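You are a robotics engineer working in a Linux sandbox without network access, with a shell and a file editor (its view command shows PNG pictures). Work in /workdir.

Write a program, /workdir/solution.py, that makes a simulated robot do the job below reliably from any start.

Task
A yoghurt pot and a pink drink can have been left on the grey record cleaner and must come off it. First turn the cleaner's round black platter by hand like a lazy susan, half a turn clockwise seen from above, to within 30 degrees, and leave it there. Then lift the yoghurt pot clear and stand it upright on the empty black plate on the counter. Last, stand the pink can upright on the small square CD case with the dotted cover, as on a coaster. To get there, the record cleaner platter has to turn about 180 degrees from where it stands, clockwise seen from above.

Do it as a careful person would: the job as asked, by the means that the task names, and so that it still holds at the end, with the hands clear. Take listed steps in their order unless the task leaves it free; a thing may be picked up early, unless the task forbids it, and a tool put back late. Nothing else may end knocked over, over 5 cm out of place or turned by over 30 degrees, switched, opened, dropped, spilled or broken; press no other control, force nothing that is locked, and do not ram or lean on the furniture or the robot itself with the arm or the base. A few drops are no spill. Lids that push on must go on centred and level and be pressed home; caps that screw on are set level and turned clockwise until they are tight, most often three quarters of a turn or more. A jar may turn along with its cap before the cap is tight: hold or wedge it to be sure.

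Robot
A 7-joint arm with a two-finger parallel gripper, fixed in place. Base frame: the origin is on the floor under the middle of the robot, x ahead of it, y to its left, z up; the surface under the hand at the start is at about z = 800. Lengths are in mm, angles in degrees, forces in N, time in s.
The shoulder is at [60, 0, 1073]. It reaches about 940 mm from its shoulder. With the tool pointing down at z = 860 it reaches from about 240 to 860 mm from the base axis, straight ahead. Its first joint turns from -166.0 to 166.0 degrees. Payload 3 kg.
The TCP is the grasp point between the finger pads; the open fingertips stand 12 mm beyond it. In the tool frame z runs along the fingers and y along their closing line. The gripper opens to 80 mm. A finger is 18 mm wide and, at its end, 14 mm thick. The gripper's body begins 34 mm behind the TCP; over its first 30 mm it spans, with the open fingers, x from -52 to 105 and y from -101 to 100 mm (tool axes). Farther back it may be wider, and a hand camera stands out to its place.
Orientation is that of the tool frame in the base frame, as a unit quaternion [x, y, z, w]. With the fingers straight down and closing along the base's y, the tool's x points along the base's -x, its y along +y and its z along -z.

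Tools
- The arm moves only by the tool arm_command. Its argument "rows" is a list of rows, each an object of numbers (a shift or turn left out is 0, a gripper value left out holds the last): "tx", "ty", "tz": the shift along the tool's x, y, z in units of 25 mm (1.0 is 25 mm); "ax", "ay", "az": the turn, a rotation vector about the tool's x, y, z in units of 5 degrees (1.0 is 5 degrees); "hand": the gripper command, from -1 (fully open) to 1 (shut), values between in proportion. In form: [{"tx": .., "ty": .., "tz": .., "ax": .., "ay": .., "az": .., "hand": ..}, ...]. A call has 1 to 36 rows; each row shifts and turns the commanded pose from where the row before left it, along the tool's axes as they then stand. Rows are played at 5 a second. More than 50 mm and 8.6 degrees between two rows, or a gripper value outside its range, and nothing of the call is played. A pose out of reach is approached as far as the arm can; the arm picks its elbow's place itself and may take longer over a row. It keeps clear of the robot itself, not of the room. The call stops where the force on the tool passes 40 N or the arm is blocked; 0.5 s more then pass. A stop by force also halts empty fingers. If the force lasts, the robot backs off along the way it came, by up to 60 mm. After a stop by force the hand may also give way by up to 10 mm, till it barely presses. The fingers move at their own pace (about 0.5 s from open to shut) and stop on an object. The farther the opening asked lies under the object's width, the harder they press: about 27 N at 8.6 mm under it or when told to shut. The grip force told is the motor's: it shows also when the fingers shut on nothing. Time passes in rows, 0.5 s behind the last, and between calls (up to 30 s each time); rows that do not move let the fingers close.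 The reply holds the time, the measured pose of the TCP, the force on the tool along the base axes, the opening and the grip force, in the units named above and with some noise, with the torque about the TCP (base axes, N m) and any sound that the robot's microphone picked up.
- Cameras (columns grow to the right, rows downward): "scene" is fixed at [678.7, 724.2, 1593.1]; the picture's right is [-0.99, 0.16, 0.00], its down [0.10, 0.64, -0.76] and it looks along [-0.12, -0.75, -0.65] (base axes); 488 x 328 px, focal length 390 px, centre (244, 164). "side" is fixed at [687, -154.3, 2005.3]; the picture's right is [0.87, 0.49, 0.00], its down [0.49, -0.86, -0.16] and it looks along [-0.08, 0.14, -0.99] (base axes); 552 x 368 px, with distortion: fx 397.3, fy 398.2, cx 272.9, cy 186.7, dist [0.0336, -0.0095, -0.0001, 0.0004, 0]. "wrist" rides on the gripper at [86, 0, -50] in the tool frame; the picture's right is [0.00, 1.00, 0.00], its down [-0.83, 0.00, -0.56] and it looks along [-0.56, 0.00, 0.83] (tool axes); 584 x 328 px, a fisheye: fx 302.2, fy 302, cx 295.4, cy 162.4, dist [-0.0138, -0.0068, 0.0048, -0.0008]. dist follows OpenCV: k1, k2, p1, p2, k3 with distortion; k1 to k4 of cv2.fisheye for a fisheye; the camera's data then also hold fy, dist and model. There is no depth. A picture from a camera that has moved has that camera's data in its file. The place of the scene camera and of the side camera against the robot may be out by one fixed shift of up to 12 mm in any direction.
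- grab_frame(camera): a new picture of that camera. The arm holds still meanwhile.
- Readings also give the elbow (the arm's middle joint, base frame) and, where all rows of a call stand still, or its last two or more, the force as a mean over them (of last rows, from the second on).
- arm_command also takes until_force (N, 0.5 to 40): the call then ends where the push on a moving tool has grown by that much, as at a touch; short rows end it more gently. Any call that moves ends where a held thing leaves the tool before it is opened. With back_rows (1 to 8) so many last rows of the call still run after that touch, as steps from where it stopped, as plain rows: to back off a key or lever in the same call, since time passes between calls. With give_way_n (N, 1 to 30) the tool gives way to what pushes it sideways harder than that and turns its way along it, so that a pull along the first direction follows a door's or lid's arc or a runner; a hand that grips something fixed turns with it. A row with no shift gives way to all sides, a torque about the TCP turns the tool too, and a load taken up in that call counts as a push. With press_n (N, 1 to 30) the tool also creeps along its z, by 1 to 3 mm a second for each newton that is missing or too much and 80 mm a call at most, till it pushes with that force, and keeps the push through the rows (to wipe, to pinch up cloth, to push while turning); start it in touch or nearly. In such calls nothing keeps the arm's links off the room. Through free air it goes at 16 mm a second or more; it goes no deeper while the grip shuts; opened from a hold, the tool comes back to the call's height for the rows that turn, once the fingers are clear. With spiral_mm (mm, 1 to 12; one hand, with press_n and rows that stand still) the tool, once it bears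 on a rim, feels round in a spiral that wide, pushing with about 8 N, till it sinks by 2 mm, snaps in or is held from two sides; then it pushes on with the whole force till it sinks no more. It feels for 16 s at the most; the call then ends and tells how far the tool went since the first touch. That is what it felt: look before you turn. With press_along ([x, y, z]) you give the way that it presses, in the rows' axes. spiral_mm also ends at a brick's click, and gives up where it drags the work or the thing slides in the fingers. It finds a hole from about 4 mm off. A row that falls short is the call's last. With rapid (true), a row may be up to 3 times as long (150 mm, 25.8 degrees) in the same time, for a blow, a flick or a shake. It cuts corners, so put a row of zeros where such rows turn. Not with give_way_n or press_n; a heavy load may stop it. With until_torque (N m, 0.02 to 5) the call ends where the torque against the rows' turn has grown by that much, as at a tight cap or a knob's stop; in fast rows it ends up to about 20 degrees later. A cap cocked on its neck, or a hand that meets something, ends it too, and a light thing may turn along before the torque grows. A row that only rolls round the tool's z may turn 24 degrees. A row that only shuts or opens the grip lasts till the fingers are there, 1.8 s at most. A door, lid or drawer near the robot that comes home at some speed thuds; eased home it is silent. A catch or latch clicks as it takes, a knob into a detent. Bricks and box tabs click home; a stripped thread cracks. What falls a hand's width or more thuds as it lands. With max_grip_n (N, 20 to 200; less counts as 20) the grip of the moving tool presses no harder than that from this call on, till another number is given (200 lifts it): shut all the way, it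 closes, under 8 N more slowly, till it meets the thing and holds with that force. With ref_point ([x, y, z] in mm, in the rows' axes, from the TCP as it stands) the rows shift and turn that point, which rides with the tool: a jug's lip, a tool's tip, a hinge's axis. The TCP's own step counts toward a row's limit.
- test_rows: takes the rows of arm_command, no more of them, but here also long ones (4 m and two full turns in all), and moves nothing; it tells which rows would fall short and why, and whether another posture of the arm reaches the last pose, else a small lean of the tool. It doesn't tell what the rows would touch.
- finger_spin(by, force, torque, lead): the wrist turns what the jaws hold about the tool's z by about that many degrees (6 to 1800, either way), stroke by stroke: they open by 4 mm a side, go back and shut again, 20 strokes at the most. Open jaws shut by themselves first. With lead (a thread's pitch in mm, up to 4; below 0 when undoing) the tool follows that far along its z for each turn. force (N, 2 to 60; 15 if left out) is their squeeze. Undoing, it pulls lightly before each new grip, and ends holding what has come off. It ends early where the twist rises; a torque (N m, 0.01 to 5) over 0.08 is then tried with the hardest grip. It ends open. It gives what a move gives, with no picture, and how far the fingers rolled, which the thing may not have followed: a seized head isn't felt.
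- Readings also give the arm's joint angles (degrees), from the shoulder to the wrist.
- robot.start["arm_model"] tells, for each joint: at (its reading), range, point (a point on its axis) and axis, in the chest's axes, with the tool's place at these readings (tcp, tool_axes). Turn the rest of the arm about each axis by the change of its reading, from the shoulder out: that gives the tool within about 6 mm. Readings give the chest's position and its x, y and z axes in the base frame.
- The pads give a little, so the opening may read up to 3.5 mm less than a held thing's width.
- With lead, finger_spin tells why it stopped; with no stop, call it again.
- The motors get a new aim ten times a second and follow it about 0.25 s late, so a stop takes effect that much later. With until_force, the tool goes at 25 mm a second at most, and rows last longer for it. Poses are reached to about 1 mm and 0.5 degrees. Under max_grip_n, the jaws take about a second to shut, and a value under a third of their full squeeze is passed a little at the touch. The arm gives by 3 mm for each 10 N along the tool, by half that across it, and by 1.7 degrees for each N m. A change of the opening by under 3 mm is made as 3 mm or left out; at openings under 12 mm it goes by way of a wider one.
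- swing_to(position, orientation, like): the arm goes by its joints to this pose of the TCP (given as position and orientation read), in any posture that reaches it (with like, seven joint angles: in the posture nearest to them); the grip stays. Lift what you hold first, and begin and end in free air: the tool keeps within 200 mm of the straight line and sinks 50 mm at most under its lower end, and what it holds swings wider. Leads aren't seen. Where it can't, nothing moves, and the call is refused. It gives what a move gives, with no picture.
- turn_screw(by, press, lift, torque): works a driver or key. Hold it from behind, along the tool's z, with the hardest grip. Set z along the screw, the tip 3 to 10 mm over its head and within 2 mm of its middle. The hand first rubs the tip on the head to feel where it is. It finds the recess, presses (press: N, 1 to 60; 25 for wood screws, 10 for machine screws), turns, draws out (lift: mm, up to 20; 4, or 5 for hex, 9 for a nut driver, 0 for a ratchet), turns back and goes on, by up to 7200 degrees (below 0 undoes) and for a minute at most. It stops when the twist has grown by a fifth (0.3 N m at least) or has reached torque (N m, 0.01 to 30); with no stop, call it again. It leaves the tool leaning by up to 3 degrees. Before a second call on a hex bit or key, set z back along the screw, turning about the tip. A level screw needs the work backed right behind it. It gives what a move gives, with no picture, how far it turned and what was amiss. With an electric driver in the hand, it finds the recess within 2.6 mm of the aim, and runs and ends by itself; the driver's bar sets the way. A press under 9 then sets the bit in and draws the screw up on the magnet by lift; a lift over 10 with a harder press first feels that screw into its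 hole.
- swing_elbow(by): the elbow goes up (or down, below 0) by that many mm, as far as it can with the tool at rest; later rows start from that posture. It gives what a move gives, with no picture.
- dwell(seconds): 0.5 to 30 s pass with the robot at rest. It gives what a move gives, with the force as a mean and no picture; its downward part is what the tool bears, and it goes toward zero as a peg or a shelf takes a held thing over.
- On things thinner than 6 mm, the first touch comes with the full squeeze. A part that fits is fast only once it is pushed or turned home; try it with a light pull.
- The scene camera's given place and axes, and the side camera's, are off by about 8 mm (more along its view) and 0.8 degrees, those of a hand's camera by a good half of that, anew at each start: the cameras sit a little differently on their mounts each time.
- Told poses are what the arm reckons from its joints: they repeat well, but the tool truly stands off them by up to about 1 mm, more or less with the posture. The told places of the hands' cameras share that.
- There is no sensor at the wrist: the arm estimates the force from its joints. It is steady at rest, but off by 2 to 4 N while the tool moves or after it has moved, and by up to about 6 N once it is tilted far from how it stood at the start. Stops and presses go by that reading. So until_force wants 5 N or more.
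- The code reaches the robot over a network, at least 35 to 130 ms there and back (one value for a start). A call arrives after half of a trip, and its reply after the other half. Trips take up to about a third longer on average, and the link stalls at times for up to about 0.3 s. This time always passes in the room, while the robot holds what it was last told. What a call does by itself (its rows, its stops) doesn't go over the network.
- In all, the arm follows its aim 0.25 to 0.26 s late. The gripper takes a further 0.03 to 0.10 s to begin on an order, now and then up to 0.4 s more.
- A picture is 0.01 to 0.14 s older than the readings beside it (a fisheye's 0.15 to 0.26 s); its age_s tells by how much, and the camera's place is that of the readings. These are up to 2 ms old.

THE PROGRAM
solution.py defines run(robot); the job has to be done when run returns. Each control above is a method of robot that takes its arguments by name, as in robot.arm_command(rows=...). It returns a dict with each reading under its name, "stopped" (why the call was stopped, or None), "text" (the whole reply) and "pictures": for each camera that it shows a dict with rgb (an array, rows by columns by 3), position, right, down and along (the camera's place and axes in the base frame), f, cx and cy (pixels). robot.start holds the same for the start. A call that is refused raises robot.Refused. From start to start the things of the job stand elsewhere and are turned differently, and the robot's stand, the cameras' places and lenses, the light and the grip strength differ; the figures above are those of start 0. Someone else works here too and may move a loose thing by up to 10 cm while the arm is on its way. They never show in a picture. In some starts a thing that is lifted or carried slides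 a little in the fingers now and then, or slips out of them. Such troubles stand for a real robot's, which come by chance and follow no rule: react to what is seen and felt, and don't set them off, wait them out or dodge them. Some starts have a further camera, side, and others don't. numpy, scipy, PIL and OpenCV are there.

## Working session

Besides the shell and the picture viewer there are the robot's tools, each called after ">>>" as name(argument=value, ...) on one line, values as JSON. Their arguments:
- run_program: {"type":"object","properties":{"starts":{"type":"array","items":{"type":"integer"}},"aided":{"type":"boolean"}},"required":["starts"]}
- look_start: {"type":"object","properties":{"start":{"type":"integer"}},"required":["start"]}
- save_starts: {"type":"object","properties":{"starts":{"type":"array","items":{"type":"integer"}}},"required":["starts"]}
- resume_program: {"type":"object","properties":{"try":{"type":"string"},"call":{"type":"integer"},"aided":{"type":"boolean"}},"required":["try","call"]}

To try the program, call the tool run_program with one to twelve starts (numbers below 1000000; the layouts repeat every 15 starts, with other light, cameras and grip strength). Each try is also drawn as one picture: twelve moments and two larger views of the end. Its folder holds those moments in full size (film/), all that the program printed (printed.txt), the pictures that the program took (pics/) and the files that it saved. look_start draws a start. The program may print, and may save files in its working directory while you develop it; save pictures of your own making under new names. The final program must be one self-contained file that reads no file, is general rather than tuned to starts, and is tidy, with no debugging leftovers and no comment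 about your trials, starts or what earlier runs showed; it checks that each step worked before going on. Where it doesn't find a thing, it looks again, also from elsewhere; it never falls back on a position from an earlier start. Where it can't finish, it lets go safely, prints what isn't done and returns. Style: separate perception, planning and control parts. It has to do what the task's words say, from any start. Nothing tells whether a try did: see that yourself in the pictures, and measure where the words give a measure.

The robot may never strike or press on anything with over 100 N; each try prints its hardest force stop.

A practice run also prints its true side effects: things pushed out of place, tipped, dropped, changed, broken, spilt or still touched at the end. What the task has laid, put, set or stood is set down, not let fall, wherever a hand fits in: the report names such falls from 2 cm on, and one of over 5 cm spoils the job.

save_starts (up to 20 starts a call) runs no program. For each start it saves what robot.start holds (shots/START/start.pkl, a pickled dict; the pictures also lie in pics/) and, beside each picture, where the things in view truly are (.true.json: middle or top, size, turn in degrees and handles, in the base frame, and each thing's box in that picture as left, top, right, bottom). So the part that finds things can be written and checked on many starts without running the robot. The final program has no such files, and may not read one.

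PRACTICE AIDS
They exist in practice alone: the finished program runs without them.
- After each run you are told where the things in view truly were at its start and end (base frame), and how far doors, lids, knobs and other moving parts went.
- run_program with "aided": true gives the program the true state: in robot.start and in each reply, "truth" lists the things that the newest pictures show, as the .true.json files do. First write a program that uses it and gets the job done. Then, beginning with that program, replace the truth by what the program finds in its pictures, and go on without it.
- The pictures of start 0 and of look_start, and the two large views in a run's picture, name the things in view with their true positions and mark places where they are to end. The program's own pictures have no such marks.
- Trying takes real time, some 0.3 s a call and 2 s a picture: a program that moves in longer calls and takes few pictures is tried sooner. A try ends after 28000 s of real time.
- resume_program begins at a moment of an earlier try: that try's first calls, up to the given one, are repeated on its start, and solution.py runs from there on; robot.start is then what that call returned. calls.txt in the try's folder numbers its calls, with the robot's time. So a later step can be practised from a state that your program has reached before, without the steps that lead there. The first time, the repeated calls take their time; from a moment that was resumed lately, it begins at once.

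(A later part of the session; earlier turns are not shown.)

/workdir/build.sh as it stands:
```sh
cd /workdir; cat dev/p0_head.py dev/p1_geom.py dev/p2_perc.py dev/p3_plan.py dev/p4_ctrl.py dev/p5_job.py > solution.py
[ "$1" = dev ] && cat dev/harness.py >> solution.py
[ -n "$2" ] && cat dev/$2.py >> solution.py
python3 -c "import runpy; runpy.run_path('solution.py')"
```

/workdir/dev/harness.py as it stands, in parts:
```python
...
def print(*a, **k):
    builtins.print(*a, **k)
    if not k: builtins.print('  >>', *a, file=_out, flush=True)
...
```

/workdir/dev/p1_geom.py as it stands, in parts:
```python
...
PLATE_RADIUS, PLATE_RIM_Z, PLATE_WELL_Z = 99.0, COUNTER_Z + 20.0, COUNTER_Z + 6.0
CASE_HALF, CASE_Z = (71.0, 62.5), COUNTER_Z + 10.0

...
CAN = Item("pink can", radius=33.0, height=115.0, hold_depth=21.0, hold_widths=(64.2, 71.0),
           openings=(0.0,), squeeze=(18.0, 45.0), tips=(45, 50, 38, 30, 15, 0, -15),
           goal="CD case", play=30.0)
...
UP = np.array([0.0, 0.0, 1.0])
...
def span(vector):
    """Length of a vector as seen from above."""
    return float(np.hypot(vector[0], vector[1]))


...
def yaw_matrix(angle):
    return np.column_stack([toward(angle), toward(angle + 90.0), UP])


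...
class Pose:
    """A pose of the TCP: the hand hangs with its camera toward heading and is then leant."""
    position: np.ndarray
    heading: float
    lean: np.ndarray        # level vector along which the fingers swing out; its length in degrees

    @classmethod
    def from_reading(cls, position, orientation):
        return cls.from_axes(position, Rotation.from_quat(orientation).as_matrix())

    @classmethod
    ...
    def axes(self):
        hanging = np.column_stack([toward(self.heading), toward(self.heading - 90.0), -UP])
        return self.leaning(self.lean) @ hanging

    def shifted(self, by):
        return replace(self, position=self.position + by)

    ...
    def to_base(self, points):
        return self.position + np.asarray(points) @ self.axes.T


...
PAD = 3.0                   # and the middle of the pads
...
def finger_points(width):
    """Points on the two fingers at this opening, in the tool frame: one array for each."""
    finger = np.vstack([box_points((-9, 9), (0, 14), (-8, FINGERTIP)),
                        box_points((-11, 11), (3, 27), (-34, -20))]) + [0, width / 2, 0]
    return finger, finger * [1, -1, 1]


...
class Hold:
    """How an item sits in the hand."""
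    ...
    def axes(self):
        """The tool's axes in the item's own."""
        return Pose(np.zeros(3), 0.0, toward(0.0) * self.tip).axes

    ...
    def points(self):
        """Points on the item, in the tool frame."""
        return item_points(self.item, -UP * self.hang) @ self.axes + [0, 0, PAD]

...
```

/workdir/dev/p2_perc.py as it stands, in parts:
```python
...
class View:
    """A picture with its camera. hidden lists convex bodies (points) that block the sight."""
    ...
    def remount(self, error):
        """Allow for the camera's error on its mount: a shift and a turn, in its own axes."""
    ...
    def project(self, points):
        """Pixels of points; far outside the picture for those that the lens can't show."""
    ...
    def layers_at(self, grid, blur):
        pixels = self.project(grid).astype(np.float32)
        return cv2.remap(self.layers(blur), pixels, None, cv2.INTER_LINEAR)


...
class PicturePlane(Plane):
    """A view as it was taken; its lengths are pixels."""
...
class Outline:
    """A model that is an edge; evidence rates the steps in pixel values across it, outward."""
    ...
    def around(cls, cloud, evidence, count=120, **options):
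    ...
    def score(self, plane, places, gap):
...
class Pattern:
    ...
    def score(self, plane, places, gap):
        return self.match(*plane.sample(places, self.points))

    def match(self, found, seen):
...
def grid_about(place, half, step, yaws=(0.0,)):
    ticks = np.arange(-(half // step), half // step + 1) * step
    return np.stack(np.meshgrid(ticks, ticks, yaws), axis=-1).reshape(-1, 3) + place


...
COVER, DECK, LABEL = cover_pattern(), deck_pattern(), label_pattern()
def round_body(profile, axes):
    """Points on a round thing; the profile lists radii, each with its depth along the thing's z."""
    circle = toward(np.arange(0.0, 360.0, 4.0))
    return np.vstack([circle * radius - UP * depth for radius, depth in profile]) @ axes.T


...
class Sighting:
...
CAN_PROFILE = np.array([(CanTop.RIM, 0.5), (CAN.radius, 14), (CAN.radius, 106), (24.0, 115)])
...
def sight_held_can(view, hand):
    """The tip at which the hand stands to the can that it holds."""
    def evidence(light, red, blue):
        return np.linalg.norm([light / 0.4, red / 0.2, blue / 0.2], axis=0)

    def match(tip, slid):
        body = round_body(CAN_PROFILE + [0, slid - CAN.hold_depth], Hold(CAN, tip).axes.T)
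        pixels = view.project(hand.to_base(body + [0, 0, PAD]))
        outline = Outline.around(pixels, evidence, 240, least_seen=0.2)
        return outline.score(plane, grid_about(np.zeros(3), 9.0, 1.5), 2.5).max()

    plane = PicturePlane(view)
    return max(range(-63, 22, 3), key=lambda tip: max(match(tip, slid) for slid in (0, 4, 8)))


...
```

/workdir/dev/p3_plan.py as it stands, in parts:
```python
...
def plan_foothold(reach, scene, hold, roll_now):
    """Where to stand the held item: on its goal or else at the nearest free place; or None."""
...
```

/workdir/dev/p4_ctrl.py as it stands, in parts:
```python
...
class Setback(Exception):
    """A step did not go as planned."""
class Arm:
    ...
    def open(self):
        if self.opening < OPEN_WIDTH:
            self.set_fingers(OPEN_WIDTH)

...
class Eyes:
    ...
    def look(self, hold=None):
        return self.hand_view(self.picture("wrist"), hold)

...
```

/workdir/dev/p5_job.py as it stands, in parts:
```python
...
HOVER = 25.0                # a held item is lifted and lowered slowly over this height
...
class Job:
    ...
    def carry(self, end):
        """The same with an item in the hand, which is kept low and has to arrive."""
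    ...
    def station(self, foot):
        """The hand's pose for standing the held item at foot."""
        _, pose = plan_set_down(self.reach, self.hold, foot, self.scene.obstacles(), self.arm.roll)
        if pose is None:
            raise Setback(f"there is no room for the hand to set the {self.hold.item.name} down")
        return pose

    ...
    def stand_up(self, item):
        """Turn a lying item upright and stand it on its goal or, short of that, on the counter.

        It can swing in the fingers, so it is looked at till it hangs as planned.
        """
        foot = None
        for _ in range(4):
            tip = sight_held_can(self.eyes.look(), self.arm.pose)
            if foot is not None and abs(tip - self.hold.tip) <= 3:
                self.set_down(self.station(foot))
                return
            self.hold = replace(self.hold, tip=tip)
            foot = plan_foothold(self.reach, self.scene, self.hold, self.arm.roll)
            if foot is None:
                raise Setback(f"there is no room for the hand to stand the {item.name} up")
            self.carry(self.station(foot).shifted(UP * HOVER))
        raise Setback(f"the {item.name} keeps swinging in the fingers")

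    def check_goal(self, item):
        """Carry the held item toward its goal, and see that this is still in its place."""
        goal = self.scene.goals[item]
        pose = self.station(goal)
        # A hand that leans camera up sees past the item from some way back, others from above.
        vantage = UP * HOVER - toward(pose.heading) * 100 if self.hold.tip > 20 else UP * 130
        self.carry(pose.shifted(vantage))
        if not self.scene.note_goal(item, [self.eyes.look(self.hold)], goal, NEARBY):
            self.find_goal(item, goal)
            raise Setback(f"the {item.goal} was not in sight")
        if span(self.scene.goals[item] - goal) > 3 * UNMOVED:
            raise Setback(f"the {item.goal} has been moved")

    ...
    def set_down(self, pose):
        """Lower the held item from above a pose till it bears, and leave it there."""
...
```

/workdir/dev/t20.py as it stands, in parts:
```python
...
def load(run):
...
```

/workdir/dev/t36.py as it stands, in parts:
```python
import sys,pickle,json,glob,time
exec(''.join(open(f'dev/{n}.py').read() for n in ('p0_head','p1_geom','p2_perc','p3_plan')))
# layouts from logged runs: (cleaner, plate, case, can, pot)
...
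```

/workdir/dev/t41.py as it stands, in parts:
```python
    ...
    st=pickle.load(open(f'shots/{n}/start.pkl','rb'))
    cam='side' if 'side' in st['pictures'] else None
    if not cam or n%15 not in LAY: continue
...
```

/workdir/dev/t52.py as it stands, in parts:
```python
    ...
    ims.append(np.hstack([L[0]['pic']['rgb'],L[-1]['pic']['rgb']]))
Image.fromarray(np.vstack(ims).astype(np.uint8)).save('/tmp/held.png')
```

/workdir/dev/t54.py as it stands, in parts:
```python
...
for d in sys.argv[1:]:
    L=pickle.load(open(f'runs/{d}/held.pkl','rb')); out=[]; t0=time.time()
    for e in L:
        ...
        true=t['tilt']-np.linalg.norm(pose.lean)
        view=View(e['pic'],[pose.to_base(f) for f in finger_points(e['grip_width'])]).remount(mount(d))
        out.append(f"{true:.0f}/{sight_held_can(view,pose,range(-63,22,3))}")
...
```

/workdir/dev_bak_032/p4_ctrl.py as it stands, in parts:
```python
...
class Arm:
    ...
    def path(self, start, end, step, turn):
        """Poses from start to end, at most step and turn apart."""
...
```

>>> run_program(starts=[602,505,403,409,611,600], aided=true)

```text
start 602: the program ran to its end; ended at 125 s after 54 calls; force stops 0; side effects: yoghurt cup was dragged, not carried; picture: runs/044_start602/film.png
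truly, at the start (base frame, mm): record cleaner platter middle [373.0, 713.0, 924.0], turned to 0.0 degrees (shut 0.0, open 360.0); yoghurt pot middle [412.0, 728.0, 966.0], turned -28.0 degrees; side plate middle [251.0, 340.0, 810.0], turned 43.0 degrees; drink can middle [325.0, 635.0, 989.0], turned 102.0 degrees; compact disc case middle [853.0, 256.0, 805.0], turned 73.0 degrees; record cleaner vacuum button middle [339.0, 509.0, 913.0], slid to -0.0 (shut 0.0, open 2.0); record cleaner fluid button middle [368.0, 481.0, 913.0], slid to -0.0 (shut 0.0, open 2.0); velvet record brush middle [35.0, 530.0, 816.0], turned 125.0 degrees; record cleaner turn button middle [396.0, 453.0, 913.0], slid to -0.0 (shut 0.0, open 2.0)
truly, at the end (base frame, mm): record cleaner platter middle [373.0, 713.0, 924.0], turned to 189.6 degrees (shut 0.0, open 360.0); yoghurt pot middle [333.0, 705.0, 966.0], turned 142.0 degrees; side plate middle [251.0, 340.0, 810.0], turned 43.0 degrees; drink can middle [852.0, 255.0, 868.0], turned -152.0 degrees; compact disc case middle [853.0, 256.0, 805.0], turned 73.0 degrees; disc polisher lid middle [621.0, 324.0, 842.0], turned to -0.0 degrees (shut 0.0, open 105.0); disc polisher middle [587.0, 290.0, 820.0], turned -45.0 degrees; disc polisher crank middle [536.0, 231.0, 850.0], turned to 0.0 degrees (shut 0.0, open 360.0)
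truly, parts that move: record cleaner platter turns from 0 (shut) to 360 (open) degrees: 0 at the start, -2.7 to 189.6 on the way, 189.6 at the end; record cleaner vacuum button slides from 0 (shut) to 2 (open) mm: -0 at the start, -0 to -0 on the way, -0 at the end; record cleaner fluid button slides from 0 (shut) to 2 (open) mm: -0 at the start, -0 to -0 on the way, -0 at the end; record cleaner turn button slides from 0 (shut) to 2 (open) mm: -0 at the start, -0 to -0 on the way, -0 at the end; record cleaner power button slides from 0 (shut) to 2 (open) mm: -0 at the start, -0 to -0 on the way, -0 at the end; record cleaner velvet lips slides from 0 (shut) to 4 (open) mm: -0 at the start, -0 to -0 on the way, -0 at the end; record cleaner suction arm turns from 0 (shut) to 50 (open) degrees: 0 at the start, 0 to 0 on the way, 0 at the end; disc polisher crank turns from 0 (shut) to 360 (open) degrees: 0 at the start, 0 to 0 on the way, 0 at the end
Setback: the arm was stopped (stopped in row 9: the held thing left the tool; the commanded pose is now the measured one).
Setback: the pink can is not where it was.
Done; the platter has turned by 180 degrees.

start 505: the program ran to its end; ended at 150 s after 59 calls; force stops 0; side effects: none; picture: runs/044_start505/film.png
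truly, at the start (base frame, mm): record cleaner platter middle [373.0, 713.0, 924.0], turned to -0.0 degrees (shut 0.0, open 360.0); yoghurt pot middle [444.0, 745.0, 966.0], turned -28.0 degrees; side plate middle [252.0, 334.0, 810.0], turned -127.0 degrees; drink can middle [307.0, 682.0, 989.0], turned -42.0 degrees; compact disc case middle [852.0, 317.0, 805.0], turned -44.0 degrees; disc polisher crank middle [536.0, 231.0, 850.0], turned to 0.0 degrees (shut 0.0, open 360.0); record cleaner power button middle [424.0, 424.0, 913.0], slid to -0.0 (shut 0.0, open 2.0); record cleaner turn button middle [396.0, 453.0, 913.0], slid to -0.0 (shut 0.0, open 2.0)
truly, at the end (base frame, mm): record cleaner platter middle [373.0, 713.0, 924.0], turned to 0.1 degrees (shut 0.0, open 360.0); yoghurt pot middle [444.0, 745.0, 966.0], turned -29.0 degrees; side plate middle [252.0, 334.0, 810.0], turned -127.0 degrees; drink can middle [861.0, 328.0, 868.0], turned -74.0 degrees; compact disc case middle [852.0, 317.0, 805.0], turned -44.0 degrees; disc polisher lid middle [621.0, 324.0, 842.0], turned to -0.0 degrees (shut 0.0, open 105.0); disc polisher crank middle [536.0, 231.0, 850.0], turned to 0.0 degrees (shut 0.0, open 360.0); disc polisher middle [587.0, 290.0, 820.0], turned -45.0 degrees; disc middle [615.0, 7.0, 801.0], turned 29.0 degrees; record cleaner velvet lips middle [506.0, 528.0, 935.0], slid to -0.0 (shut 0.0, open 4.0); record cleaner suction arm middle [551.0, 573.0, 948.0], turned to 0.0 degrees (shut 0.0, open 50.0)
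truly, parts that move: record cleaner platter turns from 0 (shut) to 360 (open) degrees: -0 at the start, -0.7 to 0.1 on the way, 0.1 at the end; disc polisher crank turns from 0 (shut) to 360 (open) degrees: 0 at the start, 0 to 0 on the way, 0 at the end; record cleaner power button slides from 0 (shut) to 2 (open) mm: -0 at the start, -0 to -0 on the way, -0 at the end; record cleaner turn button slides from 0 (shut) to 2 (open) mm: -0 at the start, -0 to -0 on the way, -0 at the end; record cleaner vacuum button slides from 0 (shut) to 2 (open) mm: -0 at the start, -0 to -0 on the way, -0 at the end; record cleaner fluid button slides from 0 (shut) to 2 (open) mm: -0 at the start, -0 to -0 on the way, -0 at the end; record cleaner velvet lips slides from 0 (shut) to 4 (open) mm: -0 at the start, -0 to -0 on the way, -0 at the end; record cleaner suction arm turns from 0 (shut) to 50 (open) degrees: 0 at the start, 0 to 0 on the way, 0 at the end
Setback: practice drop.
Setback: the pink can keeps swinging in the fingers.
Done; the platter has turned by 180 degrees.

start 403: the program ran to its end; ended at 189 s after 73 calls; force stops 0; side effects: none; picture: runs/044_start403/film.png
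truly, at the start (base frame, mm): record cleaner platter middle [409.0, 607.0, 924.0], turned to 0.0 degrees (shut 0.0, open 360.0); yoghurt pot middle [372.0, 689.0, 966.0], turned 111.0 degrees; side plate middle [361.0, 163.0, 810.0], turned 45.0 degrees; drink can middle [400.0, 563.0, 989.0], turned -48.0 degrees; compact disc case middle [916.0, 195.0, 805.0], turned -37.0 degrees; record cleaner vacuum button middle [375.0, 403.0, 913.0], slid to -0.0 (shut 0.0, open 2.0); record cleaner fluid button middle [403.0, 375.0, 913.0], slid to -0.0 (shut 0.0, open 2.0); record cleaner turn button middle [431.0, 346.0, 913.0], slid to -0.0 (shut 0.0, open 2.0); record cleaner power button middle [460.0, 318.0, 913.0], slid to -0.0 (shut 0.0, open 2.0); record cleaner velvet lips middle [542.0, 421.0, 935.0], slid to -0.0 (shut 0.0, open 4.0); record cleaner suction arm middle [587.0, 466.0, 948.0], turned to 0.0 degrees (shut 0.0, open 50.0)
truly, at the end (base frame, mm): record cleaner platter middle [409.0, 607.0, 924.0], turned to 0.9 degrees (shut 0.0, open 360.0); yoghurt pot middle [373.0, 689.0, 966.0], turned 110.0 degrees; side plate middle [361.0, 163.0, 810.0], turned 45.0 degrees; drink can middle [910.0, 195.0, 868.0], turned -50.0 degrees; compact disc case middle [916.0, 195.0, 805.0], turned -37.0 degrees; disc polisher lid middle [657.0, 218.0, 842.0], turned to -0.0 degrees (shut 0.0, open 105.0); disc polisher middle [622.0, 184.0, 820.0], turned -45.0 degrees; disc polisher crank middle [571.0, 125.0, 850.0], turned to 0.0 degrees (shut 0.0, open 360.0); record cleaner velvet lips middle [542.0, 421.0, 935.0], slid to -0.0 (shut 0.0, open 4.0); record cleaner suction arm middle [587.0, 466.0, 948.0], turned to 0.0 degrees (shut 0.0, open 50.0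)
truly, parts that move: record cleaner platter turns from 0 (shut) to 360 (open) degrees: 0 at the start, 0 to 0.9 on the way, 0.9 at the end; record cleaner vacuum button slides from 0 (shut) to 2 (open) mm: -0 at the start, -0 to -0 on the way, -0 at the end; record cleaner fluid button slides from 0 (shut) to 2 (open) mm: -0 at the start, -0 to -0 on the way, -0 at the end; record cleaner turn button slides from 0 (shut) to 2 (open) mm: -0 at the start, -0 to -0 on the way, -0 at the end; record cleaner power button slides from 0 (shut) to 2 (open) mm: -0 at the start, -0 to -0 on the way, -0 at the end; record cleaner velvet lips slides from 0 (shut) to 4 (open) mm: -0 at the start, -0 to -0 on the way, -0 at the end; record cleaner suction arm turns from 0 (shut) to 50 (open) degrees: 0 at the start, 0 to 0 on the way, 0 at the end; disc polisher lid turns from 0 (shut) to 105 (open) degrees: -0 at the start, -0 to -0 on the way, -0 at the end
Setback: practice drop.
Setback: the arm was stopped (stopped in row 9: the held thing left the tool; the commanded pose is now the measured one).
Done; the platter has turned by 180 degrees.

start 409: the program ran to its end; ended at 226 s after 56 calls; force stops 0; side effects: soda can tipped; picture: runs/044_start409/film.png
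truly, at the start (base frame, mm): record cleaner platter middle [338.0, 677.0, 924.0], turned to -0.0 degrees (shut 0.0, open 360.0); yoghurt pot middle [347.0, 777.0, 966.0], turned 123.0 degrees; side plate middle [175.0, 333.0, 810.0], turned 114.0 degrees; drink can middle [265.0, 634.0, 989.0], turned -162.0 degrees; compact disc case middle [902.0, 258.0, 805.0], turned 148.0 degrees; record cleaner vacuum button middle [304.0, 474.0, 913.0], slid to -0.0 (shut 0.0, open 2.0); record cleaner fluid button middle [332.0, 445.0, 913.0], slid to -0.0 (shut 0.0, open 2.0); record cleaner turn button middle [361.0, 417.0, 913.0], slid to -0.0 (shut 0.0, open 2.0); record cleaner power button middle [389.0, 389.0, 913.0], slid to -0.0 (shut 0.0, open 2.0); record cleaner velvet lips middle [471.0, 492.0, 935.0], slid to -0.0 (shut 0.0, open 4.0); record cleaner suction arm middle [516.0, 537.0, 948.0], turned to 0.0 degrees (shut 0.0, open 50.0); record cleaner middle [361.0, 629.0, 867.0], turned -45.0 degrees
truly, at the end (base frame, mm): record cleaner platter middle [338.0, 677.0, 924.0], turned to -0.1 degrees (shut 0.0, open 360.0); yoghurt pot middle [347.0, 777.0, 966.0], turned 123.0 degrees; side plate middle [175.0, 333.0, 810.0], turned 114.0 degrees; drink can middle [607.0, 484.0, 861.0], turned 160.0 degrees; compact disc case middle [902.0, 258.0, 805.0], turned 148.0 degrees
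truly, parts that move: record cleaner platter turns from 0 (shut) to 360 (open) degrees: -0 at the start, -0.8 to -0 on the way, -0.1 at the end; record cleaner vacuum button slides from 0 (shut) to 2 (open) mm: -0 at the start, -0 to -0 on the way, -0 at the end; record cleaner fluid button slides from 0 (shut) to 2 (open) mm: -0 at the start, -0 to -0 on the way, -0 at the end; record cleaner turn button slides from 0 (shut) to 2 (open) mm: -0 at the start, -0 to -0 on the way, -0 at the end; record cleaner power button slides from 0 (shut) to 2 (open) mm: -0 at the start, -0 to -0 on the way, -0 at the end; record cleaner velvet lips slides from 0 (shut) to 4 (open) mm: -0 at the start, -0 to -0 on the way, -0 at the end; record cleaner suction arm turns from 0 (shut) to 50 (open) degrees: 0 at the start, 0 to 0 on the way, 0 at the end; disc polisher lid turns from 0 (shut) to 105 (open) degrees: -0 at the start, -0 to -0 on the way, -0 at the end
Setback: the arm was stopped (stopped in row 5: the held thing left the tool; the commanded pose is now the measured one).
Setback: the arm was stopped (stopped in row 18: the held thing left the tool; the commanded pose is now the measured one).
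Setback: the pink can was not found.
Not done: stand the pink can on the CD case.

start 611: the program ran to its end; ended at 159 s after 69 calls; force stops 0; side effects: yoghurt cup was dragged, not carried; picture: runs/044_start611/film.png
truly, at the start (base frame, mm): record cleaner platter middle [373.0, 713.0, 924.0], turned to 0.0 degrees (shut 0.0, open 360.0); yoghurt pot middle [398.0, 767.0, 966.0], turned -17.0 degrees; side plate middle [246.0, 304.0, 810.0], turned -131.0 degrees; drink can middle [345.0, 665.0, 989.0], turned -150.0 degrees; compact disc case middle [878.0, 255.0, 805.0], turned 43.0 degrees; record cleaner power button middle [424.0, 424.0, 913.0], slid to -0.0 (shut 0.0, open 2.0); record cleaner turn button middle [396.0, 453.0, 913.0], slid to -0.0 (shut 0.0, open 2.0); record cleaner fluid button middle [368.0, 481.0, 913.0], slid to -0.0 (shut 0.0, open 2.0); record cleaner velvet lips middle [506.0, 528.0, 935.0], slid to -0.0 (shut 0.0, open 4.0); record cleaner vacuum button middle [339.0, 509.0, 913.0], slid to -0.0 (shut 0.0, open 2.0); record cleaner suction arm middle [551.0, 573.0, 948.0], turned to 0.0 degrees (shut 0.0, open 50.0); disc polisher crank middle [536.0, 231.0, 850.0], turned to 0.0 degrees (shut 0.0, open 360.0); disc polisher lid middle [621.0, 324.0, 842.0], turned to -0.0 degrees (shut 0.0, open 105.0); disc polisher middle [587.0, 290.0, 820.0], turned -45.0 degrees; record cleaner middle [396.0, 665.0, 867.0], turned -45.0 degrees
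truly, at the end (base frame, mm): record cleaner platter middle [373.0, 713.0, 924.0], turned to -129.0 degrees (shut 0.0, open 360.0); yoghurt pot middle [315.0, 698.0, 966.0], turned 112.0 degrees; side plate middle [246.0, 304.0, 810.0], turned -131.0 degrees; drink can middle [884.0, 261.0, 868.0], turned -11.0 degrees; compact disc case middle [878.0, 255.0, 805.0], turned 43.0 degrees; disc polisher lid middle [621.0, 324.0, 842.0], turned to -0.0 degrees (shut 0.0, open 105.0); disc polisher crank middle [536.0, 231.0, 850.0], turned to 0.0 degrees (shut 0.0, open 360.0); disc polisher middle [587.0, 290.0, 820.0], turned -45.0 degrees; disc middle [615.0, 7.0, 801.0], turned 29.0 degrees
truly, parts that move: record cleaner platter turns from 0 (shut) to 360 (open) degrees: 0 at the start, -130 to 0 on the way, -129 at the end; record cleaner power button slides from 0 (shut) to 2 (open) mm: -0 at the start, -0 to -0 on the way, -0 at the end; record cleaner turn button slides from 0 (shut) to 2 (open) mm: -0 at the start, -0 to -0 on the way, -0 at the end; record cleaner fluid button slides from 0 (shut) to 2 (open) mm: -0 at the start, -0 to -0 on the way, -0 at the end; record cleaner velvet lips slides from 0 (shut) to 4 (open) mm: -0 at the start, -0 to -0 on the way, -0 at the end; record cleaner vacuum button slides from 0 (shut) to 2 (open) mm: -0 at the start, -0 to -0 on the way, -0 at the end; record cleaner suction arm turns from 0 (shut) to 50 (open) degrees: 0 at the start, 0 to 0 on the way, 0 at the end; disc polisher crank turns from 0 (shut) to 360 (open) degrees: 0 at the start, 0 to 0 on the way, 0 at the end
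Setback: the pink can is not where it was.
Setback: the pink can has slid in the fingers.
Setback: practice drop.
Done; the platter has turned by 180 degrees.

start 600: the program ran to its end; ended at 114 s after 47 calls; force stops 0; side effects: none; picture: runs/044_start600/film.png
truly, at the start (base frame, mm): record cleaner platter middle [768.0, 290.0, 924.0], turned to 0.0 degrees (shut 0.0, open 360.0); yoghurt pot middle [795.0, 314.0, 966.0], turned 90.0 degrees; side plate middle [418.0, 166.0, 810.0], turned -175.0 degrees; drink can middle [682.0, 283.0, 989.0], turned 21.0 degrees; compact disc case middle [614.0, -391.0, 805.0], turned -122.0 degrees; disc polisher crank middle [542.0, -165.0, 850.0], turned to 0.0 degrees (shut 0.0, open 360.0); record cleaner power button middle [600.0, 50.0, 913.0], slid to -0.0 (shut 0.0, open 2.0); record cleaner turn button middle [600.0, 90.0, 913.0], slid to -0.0 (shut 0.0, open 2.0); record cleaner fluid button middle [600.0, 130.0, 913.0], slid to -0.0 (shut 0.0, open 2.0); disc polisher middle [620.0, -160.0, 820.0], turned -90.0 degrees; disc polisher lid middle [669.0, -160.0, 842.0], turned to -0.0 degrees (shut 0.0, open 105.0); record cleaner vacuum button middle [600.0, 170.0, 913.0], slid to -0.0 (shut 0.0, open 2.0)
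truly, at the end (base frame, mm): record cleaner platter middle [768.0, 290.0, 924.0], turned to -0.5 degrees (shut 0.0, open 360.0); yoghurt pot middle [795.0, 314.0, 966.0], turned 90.0 degrees; side plate middle [418.0, 166.0, 810.0], turned -175.0 degrees; drink can middle [621.0, -378.0, 868.0], turned 59.0 degrees; compact disc case middle [614.0, -391.0, 805.0], turned -122.0 degrees; disc middle [440.0, -380.0, 801.0], turned -16.0 degrees; disc polisher crank middle [542.0, -165.0, 850.0], turned to 0.0 degrees (shut 0.0, open 360.0); disc polisher lid middle [669.0, -160.0, 842.0], turned to -0.0 degrees (shut 0.0, open 105.0); disc polisher middle [620.0, -160.0, 820.0], turned -90.0 degrees
truly, parts that move: record cleaner platter turns from 0 (shut) to 360 (open) degrees: 0 at the start, -0.5 to 0 on the way, -0.5 at the end; disc polisher crank turns from 0 (shut) to 360 (open) degrees: 0 at the start, 0 to 0 on the way, 0 at the end; record cleaner power button slides from 0 (shut) to 2 (open) mm: -0 at the start, -0 to -0 on the way, -0 at the end; record cleaner turn button slides from 0 (shut) to 2 (open) mm: -0 at the start, -0 to -0 on the way, -0 at the end; record cleaner fluid button slides from 0 (shut) to 2 (open) mm: -0 at the start, -0 to -0 on the way, -0 at the end; disc polisher lid turns from 0 (shut) to 105 (open) degrees: -0 at the start, -0 to -0 on the way, -0 at the end; record cleaner vacuum button slides from 0 (shut) to 2 (open) mm: -0 at the start, -0 to -0 on the way, -0 at the end; record cleaner velvet lips slides from 0 (shut) to 4 (open) mm: -0 at the start, -0 to -0 on the way, -0 at the end
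Setback: practice drop.
Done; the platter has turned by 180 degrees.
```

```bash
cd /workdir && for s in 505 403 611 600; do echo == $s; sed -n '/practice drop/,$p' runs/044_start$s/trace.txt | grep -E "##|>>|TRUE drink|TOUCH|left the" | cut -c1-130 | sed 's/F \[.*w /w /; s/q \[.*\]//' ; done; echo == 409; grep -B6 -A3 "held thing left" runs/044_start409/trace.txt | grep -v sight | cut -c1-150|sed 's/q \[.*\]//'; grep "TRUE drink" runs/044_start409/trace.txt
```

```text
== 505
  >> Setback: practice drop.
      TRUE drink can [307.0, 682.0, 989.0] -> [814.0, 184.0, 833.0] tilt 90
      TRUE drink can [814.0, 184.0, 833.0] -> [814.0, 183.0, 910.0] tilt 85
  ## tip -63 lean 30 true tilt 85
      TRUE drink can [814.0, 183.0, 910.0] -> [855.0, 326.0, 901.0] tilt 8
  ## tip -45 lean 63 true tilt 8
      TRUE drink can [855.0, 326.0, 901.0] -> [850.0, 315.0, 900.0] tilt 10
  ## tip -60 lean 45 true tilt 10
      TRUE drink can [850.0, 315.0, 900.0] -> [854.0, 324.0, 900.0] tilt 5
  ## tip -42 lean 60 true tilt 5
  >> Setback: the pink can keeps swinging in the fingers.
      TRUE drink can [854.0, 324.0, 900.0] -> [848.0, 314.0, 900.0] tilt 13
  ## tip -60 lean 42 true tilt 13
      TRUE drink can [848.0, 314.0, 900.0] -> [855.0, 323.0, 900.0] tilt 5
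  ## tip -60 lean 60 true tilt 5
51 arm 16 {'until_force': 6.0} t 127.0 [850.0, 316.5, 908.6] w 65.5 gf 30.2  stop
52 arm 5 {'until_force': 6.0} t 128.2 [850.3, 316.5, 908.6] w 65.5 gf 29.7  stopp
      TRUE drink can [855.0, 323.0, 900.0] -> [861.0, 328.0, 868.0] tilt 0
  >> Done; the platter has turned by 180 degrees.
== 403
  >> Setback: practice drop.
      TRUE drink can [400.0, 563.0, 989.0] -> [716.0, 386.0, 833.0] tilt 90
      TRUE drink can [716.0, 386.0, 833.0] -> [723.0, 376.0, 885.0] tilt 39
  ## tip -6 lean 30 true tilt 39
37 arm 16  t 94.5 [771.7, 338.0, 945.9] w 9: the held
  >> Setback: the arm was stopped (stopped in row 9: the held thing left the tool; the commanded pose is now the measured one).
      TRUE drink can [723.0, 376.0, 885.0] -> [781.0, 313.0, 833.0] tilt 90
  ## shift (90, True, 0.0, array([778.,  71., 800.]))
52 arm 16 {'until_force': 6.0} t 143.2 [815.0, 74.1, 839.0] w 65.3 gf 24.2  
      TRUE drink can [781.0, 313.0, 833.0] -> [778.0, 75.0, 833.0] tilt 90
      TRUE drink can [778.0, 75.0, 833.0] -> [773.0, 79.0, 895.0] tilt 60
  ## tip -24 lean 32 true tilt 60
      TRUE drink can [773.0, 79.0, 895.0] -> [914.0, 195.0, 896.0] tilt 3
  ## tip -21 lean 24 true tilt 3
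67 arm 16 {'until_force': 6.0} t 177.7 [913.5, 195.4, 914.5] w 65.1 gf 23.6  sto
68 arm 7 {'until_force': 6.0} t 179.1 [913.4, 195.3, 914.4] w 65.1 gf 23.4  stop
      TRUE drink can [914.0, 195.0, 896.0] -> [910.0, 195.0, 868.0] tilt 0
  >> Done; the platter has turned by 180 degrees.
== 611
  >> Setback: practice drop.
      TRUE drink can [417.0, 772.0, 989.0] -> [753.0, 197.0, 833.0] tilt 90
      TRUE drink can [753.0, 197.0, 833.0] -> [753.0, 197.0, 912.0] tilt 90
  ## tip -63 lean 30 true tilt 90
      TRUE drink can [753.0, 197.0, 912.0] -> [882.0, 258.0, 898.0] tilt 3
  ## tip -60 lean 63 true tilt 3
63 arm 16 {'until_force': 6.0} t 146.6 [874.7, 255.9, 909.0] w 65.1 gf 29.2  s
64 arm 5 {'until_force': 6.0} t 147.8 [874.3, 256.2, 908.9] w 65.1 gf 28.9  sto
      TRUE drink can [882.0, 258.0, 898.0] -> [884.0, 261.0, 868.0] tilt 0
  >> Done; the platter has turned by 180 degrees.
== 600
  >> Setback: practice drop.
      TRUE drink can [682.0, 283.0, 989.0] -> [726.0, -327.0, 833.0] tilt 90
      TRUE drink can [726.0, -327.0, 833.0] -> [725.0, -327.0, 913.0] tilt 90
  ## tip -63 lean 30 true tilt 90
      TRUE drink can [725.0, -327.0, 913.0] -> [618.0, -384.0, 900.0] tilt 4
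  ## tip -60 lean 63 true tilt 4
41 arm 16 {'until_force': 6.0} t 101.8 [614.7, -391.1, 908.3] w 65.3 gf 30.8 
42 arm 5 {'until_force': 6.0} t 103.0 [614.5, -391.8, 908.6] w 65.3 gf 30.5  s
      TRUE drink can [618.0, -384.0, 900.0] -> [621.0, -378.0, 868.0] tilt 0
  >> Done; the platter has turned by 180 degrees.
== 409
19 arm 2  t 46.4 [251.5, 595.4, 1066.7] F [-0.2, -1.2, 1.9] w 80.0 gf 0.1   
20 arm 11 {'until_force': 8.0} t 49.2 [264.4, 632.2, 1028.1] F [0.0, -1.4, 1.0] w 80.0 gf 0.0   
21 arm 4 {'max_grip_n': 45.0} t 50.7 [264.2, 632.3, 1028.3] F [-0.4, -1.1, 0.8] w 65.7 gf 28.8   
22 arm 7  t 52.7 [264.1, 632.4, 1053.1] F [0.8, -1.5, -3.8] w 65.7 gf 28.5   
  ## tip at [684. 456. 800.] heading 282
23 arm 27  t 54.5 [317.5, 626.7, 1076.4] F [-0.5, -0.9, 0.6] w 0.0 gf 20.2  stopped in row 5: the held thing left the 
  >> Setback: the arm was stopped (stopped in row 5: the held thing left the tool; the commanded pose is now the measured one).
24 arm 4 {'max_grip_n': 20.0} t 56.3 [317.4, 626.7, 1076.3] F [-0.3, -1.0, 0.7] w 80.0 gf 0.1   
25 arm 12  t 59.3 [301.5, 588.8, 1202.9] F [-2.0, -0.7, 0.5] w 80.0 gf 0.1   
26 look wrist
--
32 look wrist
33 arm 2  t 77.0 [254.1, 594.9, 1067.3] F [0.4, -0.7, 0.3] w 80.0 gf 0.1   
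34 arm 11 {'until_force': 8.0} t 79.8 [266.0, 632.1, 1028.5] F [0.0, -0.7, -1.3] w 80.0 gf 0.1   
35 arm 4 {'max_grip_n': 45.0} t 81.4 [266.2, 631.9, 1028.6] F [0.7, -0.3, 0.4] w 65.7 gf 29.4   
36 arm 7  t 83.4 [265.9, 632.4, 1053.2] F [0.1, -0.7, -2.6] w 65.7 gf 29.4   
37 arm 27  t 87.6 [671.6, 426.1, 957.5] F [1.2, -0.3, -0.7] w 0.0 gf 20.1  stopped in row 18: the held thing left the t
  >> Setback: the arm was stopped (stopped in row 18: the held thing left the tool; the commanded pose is now the measured one).
38 arm 4 {'max_grip_n': 20.0} t 89.4 [671.8, 426.0, 957.5] F [0.3, -0.9, -1.6] w 80.0 gf 0.0   
39 arm 9  t 91.8 [637.5, 402.5, 1071.5] F [0.5, -1.2, 0.2] w 80.0 gf 0.0   
40 look wrist
      TRUE drink can [267.0, 634.0, 989.0] -> [607.0, 484.0, 861.0] tilt 39
```

View /workdir/runs/044_start409/film.png

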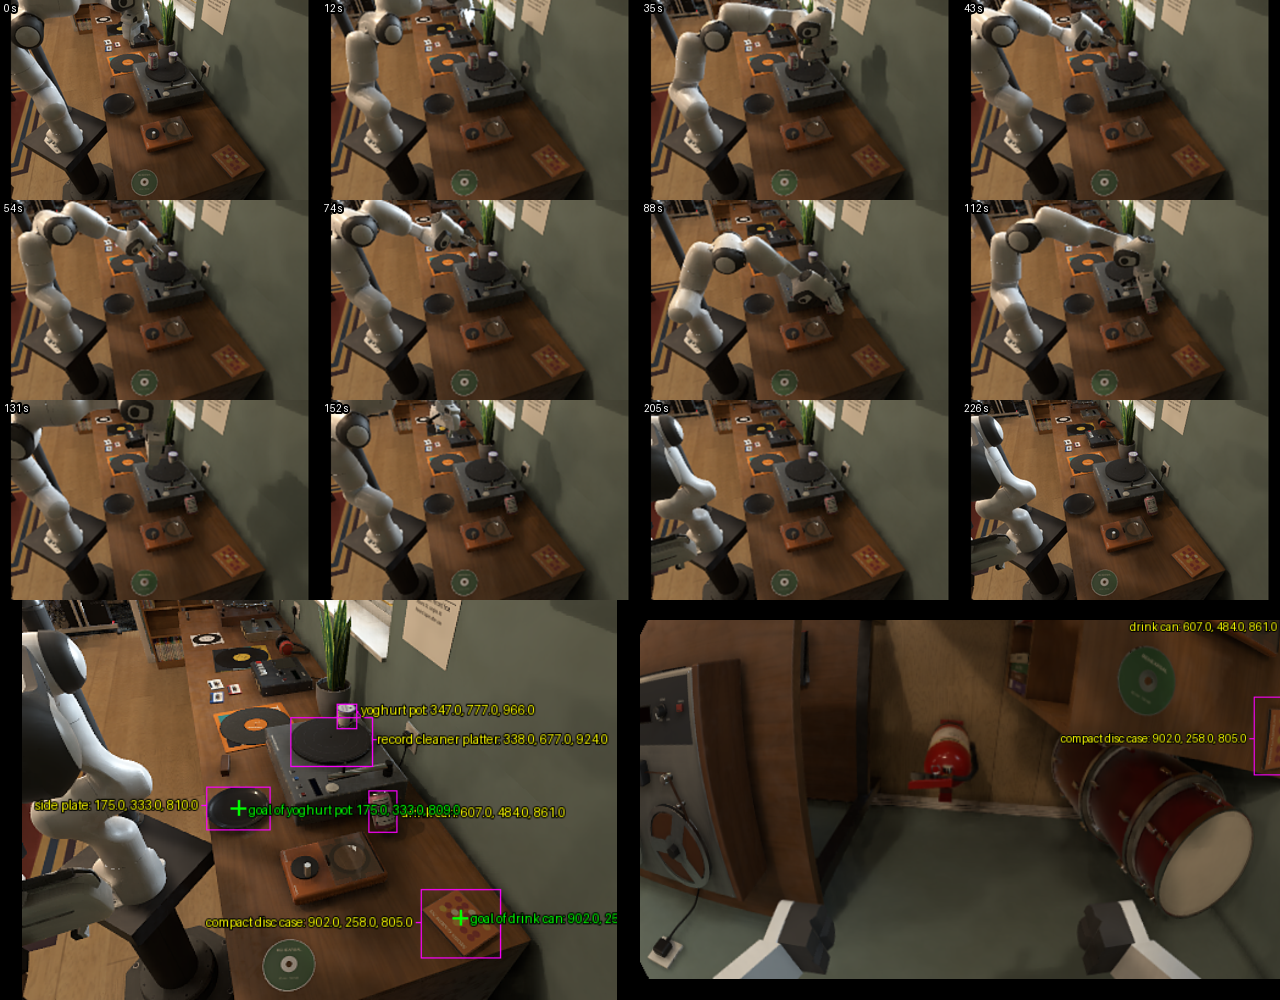

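```bash
cd /workdir && cat > dev/t56.py <<'E'
import pickle,sys,time,re,glob,itertools,numpy as np
sys.path.insert(0,'.')
import runpy
src=''.join(open(f'dev/{n}.py').read() for n in ('p0_head','p1_geom','p2_perc','p3_plan')); exec(src)
def mount(d):
    s={'038':'037','039':'036','040':'036','041':'034','042':'035','043':'036'}.get(d[:3],d[:3])+d[3:]
    l=[l for l in open(f'runs/{s}/trace.txt') if 'mount' in l][-1]
    return np.array(l[l.index('[')+1:l.index(']')].split(),float)
S=[]
for d in sorted(glob.glob('runs/0*/held.pkl')):
    d=d.split('/')[1]
    for e in pickle.load(open(f'runs/{d}/held.pkl','rb'))[::3]: S.append((d,e['pic'],e,[t for t in e['truth'] if 'can' in t['name']][0]))
for d in sorted(glob.glob('runs/04[4-9]*/log.pkl')):
    d=d.split('/')[1]
    for e in pickle.load(open(f'runs/{d}/log.pkl','rb'))[1:]:
        if 60<e['grip_width']<70 and e['position'][2]<960 and 'wrist' in e['pictures'] and e.get('known',{}).get('drink can'):
            p=Pose.from_reading(e['position'],e['orientation'])
            if p.axes[2,0]<0.6: S.append((d,e['pictures']['wrist'],e,e['known']['drink can']))
TIPS=np.arange(-63,22,3); D=[]
for d,pic,e,t in S:
    pose=Pose.from_reading(e['position'],e['orientation']); c=(np.array(t['centre'])-e['position'])@pose.axes
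    rough=np.degrees(np.arctan2(-c[0],c[2]-3))-3
    cands=[k for k in np.arange(-70,25,.5) if abs(np.degrees(np.arccos((pose.axes@Hold(CAN,k).axes.T)[2,2]))-t['tilt'])<1.0] or [rough]
    true=min(cands,key=lambda k:abs(k-rough))
    view=View(pic,[pose.to_base(f) for f in finger_points(e['grip_width'])]).remount(mount(d)); plane=PicturePlane(view)
    ev=lambda l,r,b: np.linalg.norm([l/.4,r/.2,b/.2],axis=0)
    E=np.zeros((len(TIPS),4)); Lb=E.copy()
    for i,tip in enumerate(TIPS):
        h=Hold(CAN,tip)
        for j,slid in enumerate((-4,0,4,8)):
            px=view.project(pose.to_base(round_body(CAN_PROFILE+[0,slid-21],h.axes.T)+[0,0,PAD]))
            E[i,j]=Outline.around(px,ev,240,least_seen=.2).score(plane,grid_about(np.zeros(3),9,1.5),2.5).max()
            loc=np.array([LABEL.points@yaw_matrix(ro).T-UP*(36.5+slid) for ro in np.arange(0,360,5.)])
            cam=((view.origin-pose.position)@pose.axes-[0,0,PAD])@h.axes.T
            ly=view.layers_at(pose.to_base(loc@h.axes+[0,0,PAD]),6.0)
            Lb[i,j]=replace(LABEL,least_seen=.12).match(ly[...,:3],(loc[...,:2]@cam[:2]>.5*33*span(cam))&(ly[...,3]>.99)).max()
    D.append((d,true,E,Lb,pic['rgb']))
pickle.dump(D,open('/tmp/heldscores.pkl','wb'))
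for name,f in (('edge',lambda E,L:E[:,1:]),('label',lambda E,L:L[:,1:]),('sum',lambda E,L:(E+L)[:,1:]),('sum.5',lambda E,L:(E+.5*L)[:,1:]),('sum-4',lambda E,L:(E+.5*L))):
    print(name,[int(TIPS[f(E,L).max(1).argmax()]-t) for d,t,E,L,_ in D])
print([int(t) for d,t,*_ in D])
from PIL import Image
Image.fromarray(np.vstack([np.hstack([x[4] for x in D if x[0]=='044_start505'][k:k+2]) for k in (1,3)]).astype(np.uint8)).save('/tmp/held.png')
E
python3 dev/t56.py
```

```text
edge [1, 1, 3, 5, -2, -2, 4, 2, -1, 1, 2, 2, 4, 5, 7, -7, 10, -5, 12, -5, -5, -3, -2, -3, 0]
label [13, 13, 6, 5, 9, 6, -5, -10, 1, 1, 5, 8, 1, 5, 4, 1, -5, -2, -2, -2, -2, 2, 13, 0, 2]
sum [1, 13, 3, 5, 3, 3, 7, 2, 1, 1, 5, 5, 4, 5, 4, 1, 10, -2, 12, -2, -2, 0, 1, -3, 2]
sum.5 [1, 4, 3, 5, 3, 3, 4, 2, 1, 1, 2, 2, 4, 2, 4, 1, 10, -2, 12, -2, 12, -3, 1, -3, 0]
sum-4 [1, 4, 3, 5, -2, -2, 4, 2, 1, 1, 5, 5, 4, 2, 4, 7, 13, -2, 12, -2, -2, -3, 1, -3, 8]
[4, 4, -42, -44, -57, -57, -46, -50, -28, -28, -20, -20, -10, -29, -28, -55, -55, -55, -54, -54, -54, -59, -58, -59, -59]
```

View /tmp/held.png

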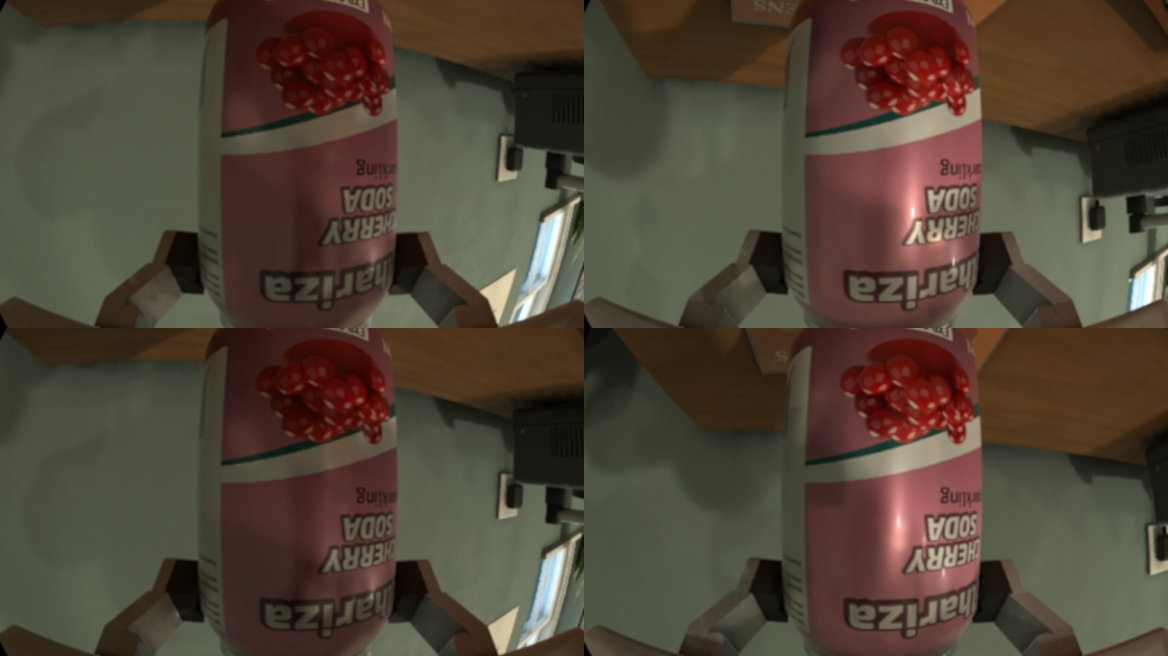

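```bash
cd /workdir && cat > /tmp/edit3.py <<'E'
J='dev/p5_job.py'; s=open(J).read()
a=s.index('        It can swing in the fingers, so it is looked at till'); b=s.index('    def check_goal(')
s=s[:a]+'''        It can swing in the fingers, so it is looked at before that turn and after it.
        """
        for _ in range(2):
            tip, earlier = sight_held_can(self.eyes.look(), self.arm.pose), self.hold.tip
            if abs(tip - earlier) < 20:     # no more than two looks can differ by
                tip = (tip + earlier) / 2
            self.hold = replace(self.hold, tip=tip)
            foot = plan_foothold(self.reach, self.scene, self.hold, self.arm.roll)
            if foot is None:
                raise Setback(f"there is no room for the hand to stand the {item.name} up")
            self.carry(self.station(foot).shifted(UP * HOVER))
        self.set_down(self.station(foot))

'''+s[b:]
open(J,'w').write(s)
P='dev/p2_perc.py'; s=open(P).read(); s=s.replace('range(-63, 22, 3)','range(-60, 22, 3)'); open(P,'w').write(s)
E
python3 /tmp/edit3.py && bash build.sh && cp -r dev dev_bak_044 && grep -h "TRUE drink.*tilt [1-9]" -B12 runs/0{14,19,21,26,28,32,33}*/trace.txt | grep -E "left the|TRUE drink.*tilt [1-9]" | sed 's/F \[.*stopped//' | cut -c1-120 | head -30
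```

```text
      TRUE drink can [402.0, 761.0, 989.0] -> [750.0, 218.0, 992.0] tilt 1
      TRUE drink can [750.0, 218.0, 992.0] -> [790.0, 229.0, 957.0] tilt 1
      TRUE drink can [508.0, -317.0, 997.0] -> [541.0, -339.0, 962.0] tilt 1
      TRUE drink can [421.0, 791.0, 989.0] -> [727.0, 215.0, 996.0] tilt 1
      TRUE drink can [727.0, 215.0, 996.0] -> [766.0, 227.0, 962.0] tilt 1
      TRUE drink can [413.0, 726.0, 989.0] -> [650.0, 220.0, 997.0] tilt 1
      TRUE drink can [650.0, 220.0, 997.0] -> [686.0, 236.0, 962.0] tilt 1
68 arm 36  t 179.7 [612.9, 208.6, 1085.1]  in row 28: the held thing left the tool ['heard: thud']
  >> Setback: the arm was stopped (stopped in row 28: the held thing left the tool; the commanded pose is now the measur
      TRUE drink can [405.0, 760.0, 989.0] -> [781.0, -44.0, 33.0] tilt 90
      TRUE drink can [351.0, 807.0, 989.0] -> [683.0, 188.0, 989.0] tilt 1
      TRUE drink can [683.0, 188.0, 989.0] -> [720.0, 199.0, 955.0] tilt 1
      TRUE drink can [492.0, -352.0, 998.0] -> [533.0, -333.0, 998.0] tilt 1
      TRUE drink can [415.0, 726.0, 1014.0] -> [662.0, 191.0, 999.0] tilt 1
      TRUE drink can [662.0, 191.0, 999.0] -> [677.0, 232.0, 995.0] tilt 1
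      TRUE drink can [406.0, 757.0, 1014.0] -> [645.0, 193.0, 996.0] tilt 1
      TRUE drink can [348.0, 676.0, 1015.0] -> [712.0, 197.0, 995.0] tilt 1
      TRUE drink can [440.0, 744.0, 1014.0] -> [756.0, 282.0, 995.0] tilt 1
138 arm 30  t 335.3 [740.2, 356.7, 1084.8]  in row 19: the held thing left the tool ['heard: thud']
  >> Setback: the arm was stopped (stopped in row 19: the held thing left the tool; the commanded pose is now the measur
      TRUE drink can [405.0, 760.0, 1014.0] -> [801.0, 333.0, 837.0] tilt 84
      TRUE drink can [353.0, 806.0, 1015.0] -> [715.0, 196.0, 993.0] tilt 1
      TRUE drink can [346.0, 664.0, 1014.0] -> [809.0, -299.0, 33.0] tilt 90
      TRUE drink can [809.0, -299.0, 33.0] -> [753.0, -371.0, 33.0] tilt 90
      TRUE drink can [399.0, 563.0, 1014.0] -> [939.0, 200.0, 843.0] tilt 90
44 arm 35  t 96.0 [711.7, 191.1, 1116.5]  in row 30: the held thing left the tool 
  >> Setback: the arm was stopped (stopped in row 30: the held thing left the tool; the commanded pose is now the measur
      TRUE drink can [298.0, 811.0, 1014.0] -> [604.0, 102.0, 834.0] tilt 89
      TRUE drink can [683.0, 283.0, 1015.0] -> [717.0, -45.0, 855.0] tilt 52
      TRUE drink can [675.0, 326.0, 1015.0] -> [742.0, -38.0, 833.0] tilt 90
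```

```bash
cd /workdir && bash build.sh && wc -l solution.py && awk 'length>100{print FILENAME": "FNR}' solution.py; python3 - <<'E'
import ast,re
src=open('solution.py').read(); tree=ast.parse(src)
names=set()
for n in ast.walk(tree):
    if isinstance(n,(ast.FunctionDef,ast.ClassDef)): names.add(n.name)
    if isinstance(n,(ast.Import,ast.ImportFrom)): names|={(a.asname or a.name) for a in n.names}
    if isinstance(n,ast.Name) and isinstance(n.ctx,ast.Store): names.add(n.id)
    if isinstance(n,ast.Attribute) and isinstance(n.ctx,ast.Store): names.add(n.attr)
print('used once:',[x for x in sorted(names) if len(re.findall(r'\b'+re.escape(x)+r'\b',src))<2])
for f in ast.walk(tree):
    if isinstance(f,ast.FunctionDef):
        loads={n.id for n in ast.walk(f) if isinstance(n,ast.Name) and isinstance(n.ctx,ast.Load)}
        stores={n.id for n in ast.walk(f) if isinstance(n,ast.Name) and isinstance(n.ctx,ast.Store)}|{a.arg for a in f.args.args}
        u=stores-loads-{'_','self','cls'}
        if u: print(f.name,u)
print(re.findall(r'\n{4,}',src).__len__(), [l for l in src.split('\n') if re.search(r'open\(\W|pickle|truth|start \d|trial|debug',l)])
E
grep -n -B3 -A1 '^# -----' solution.py | sed -n 1,200p | grep -A6 -B3 -E "Perception|Planning|Control|The job" | cut -c1-60 | head -60
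```

```text
1883 solution.py
used once: ['CASE_HALF', 'run']
score {'gap'}
score {'gap'}
score {'gap'}
0 ['        self.arm.open()', '            self.arm.open()', '            self.arm.open()', '        self.arm.open()', '            self.arm.open()']
356-
357-
358:# ------------------------------------------------------
359-# Perception
--
361-# A picture is rectified onto the level plane in which a
362-# is slid over it. Pixels are three logarithms: brightne
363-# Their differences hardly depend on shade, exposure or 
364:# ------------------------------------------------------
365-
--
1009-
1010-
1011:# -----------------------------------------------------
1012-# Planning
1013:# -----------------------------------------------------
1014-
--
1252-    return None
1253-
1254-
1255:# -----------------------------------------------------
1256-# Control
1257:# -----------------------------------------------------
1258-
--
1443-        return True
1444-
1445-
1446:# -----------------------------------------------------
1447-# The job
1448:# -----------------------------------------------------
1449-
```

```bash
cd /workdir && sed -i 's/^CASE_HALF, CASE_Z = (71.0, 62.5), COUNTER_Z + 10.0/CASE_Z = COUNTER_Z + 10.0/' dev/p1_geom.py && bash build.sh && grep -n "CASE_Z" solution.py && md5sum solution.py && tail -22 solution.py | head -8
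```

```text
28:CASE_Z = COUNTER_Z + 10.0
771:    middle, yaw, score = fit(view, COVER, at_height(near, CASE_Z), within, 6.0, 10.0)
8d0e1638700ace5a2a09bf856aa73b58  solution.py
    """Tell of a setback and carry on."""
    try:
        yield
    except Setback as setback:
        print(f"Setback: {setback}.")


def run(robot):
```

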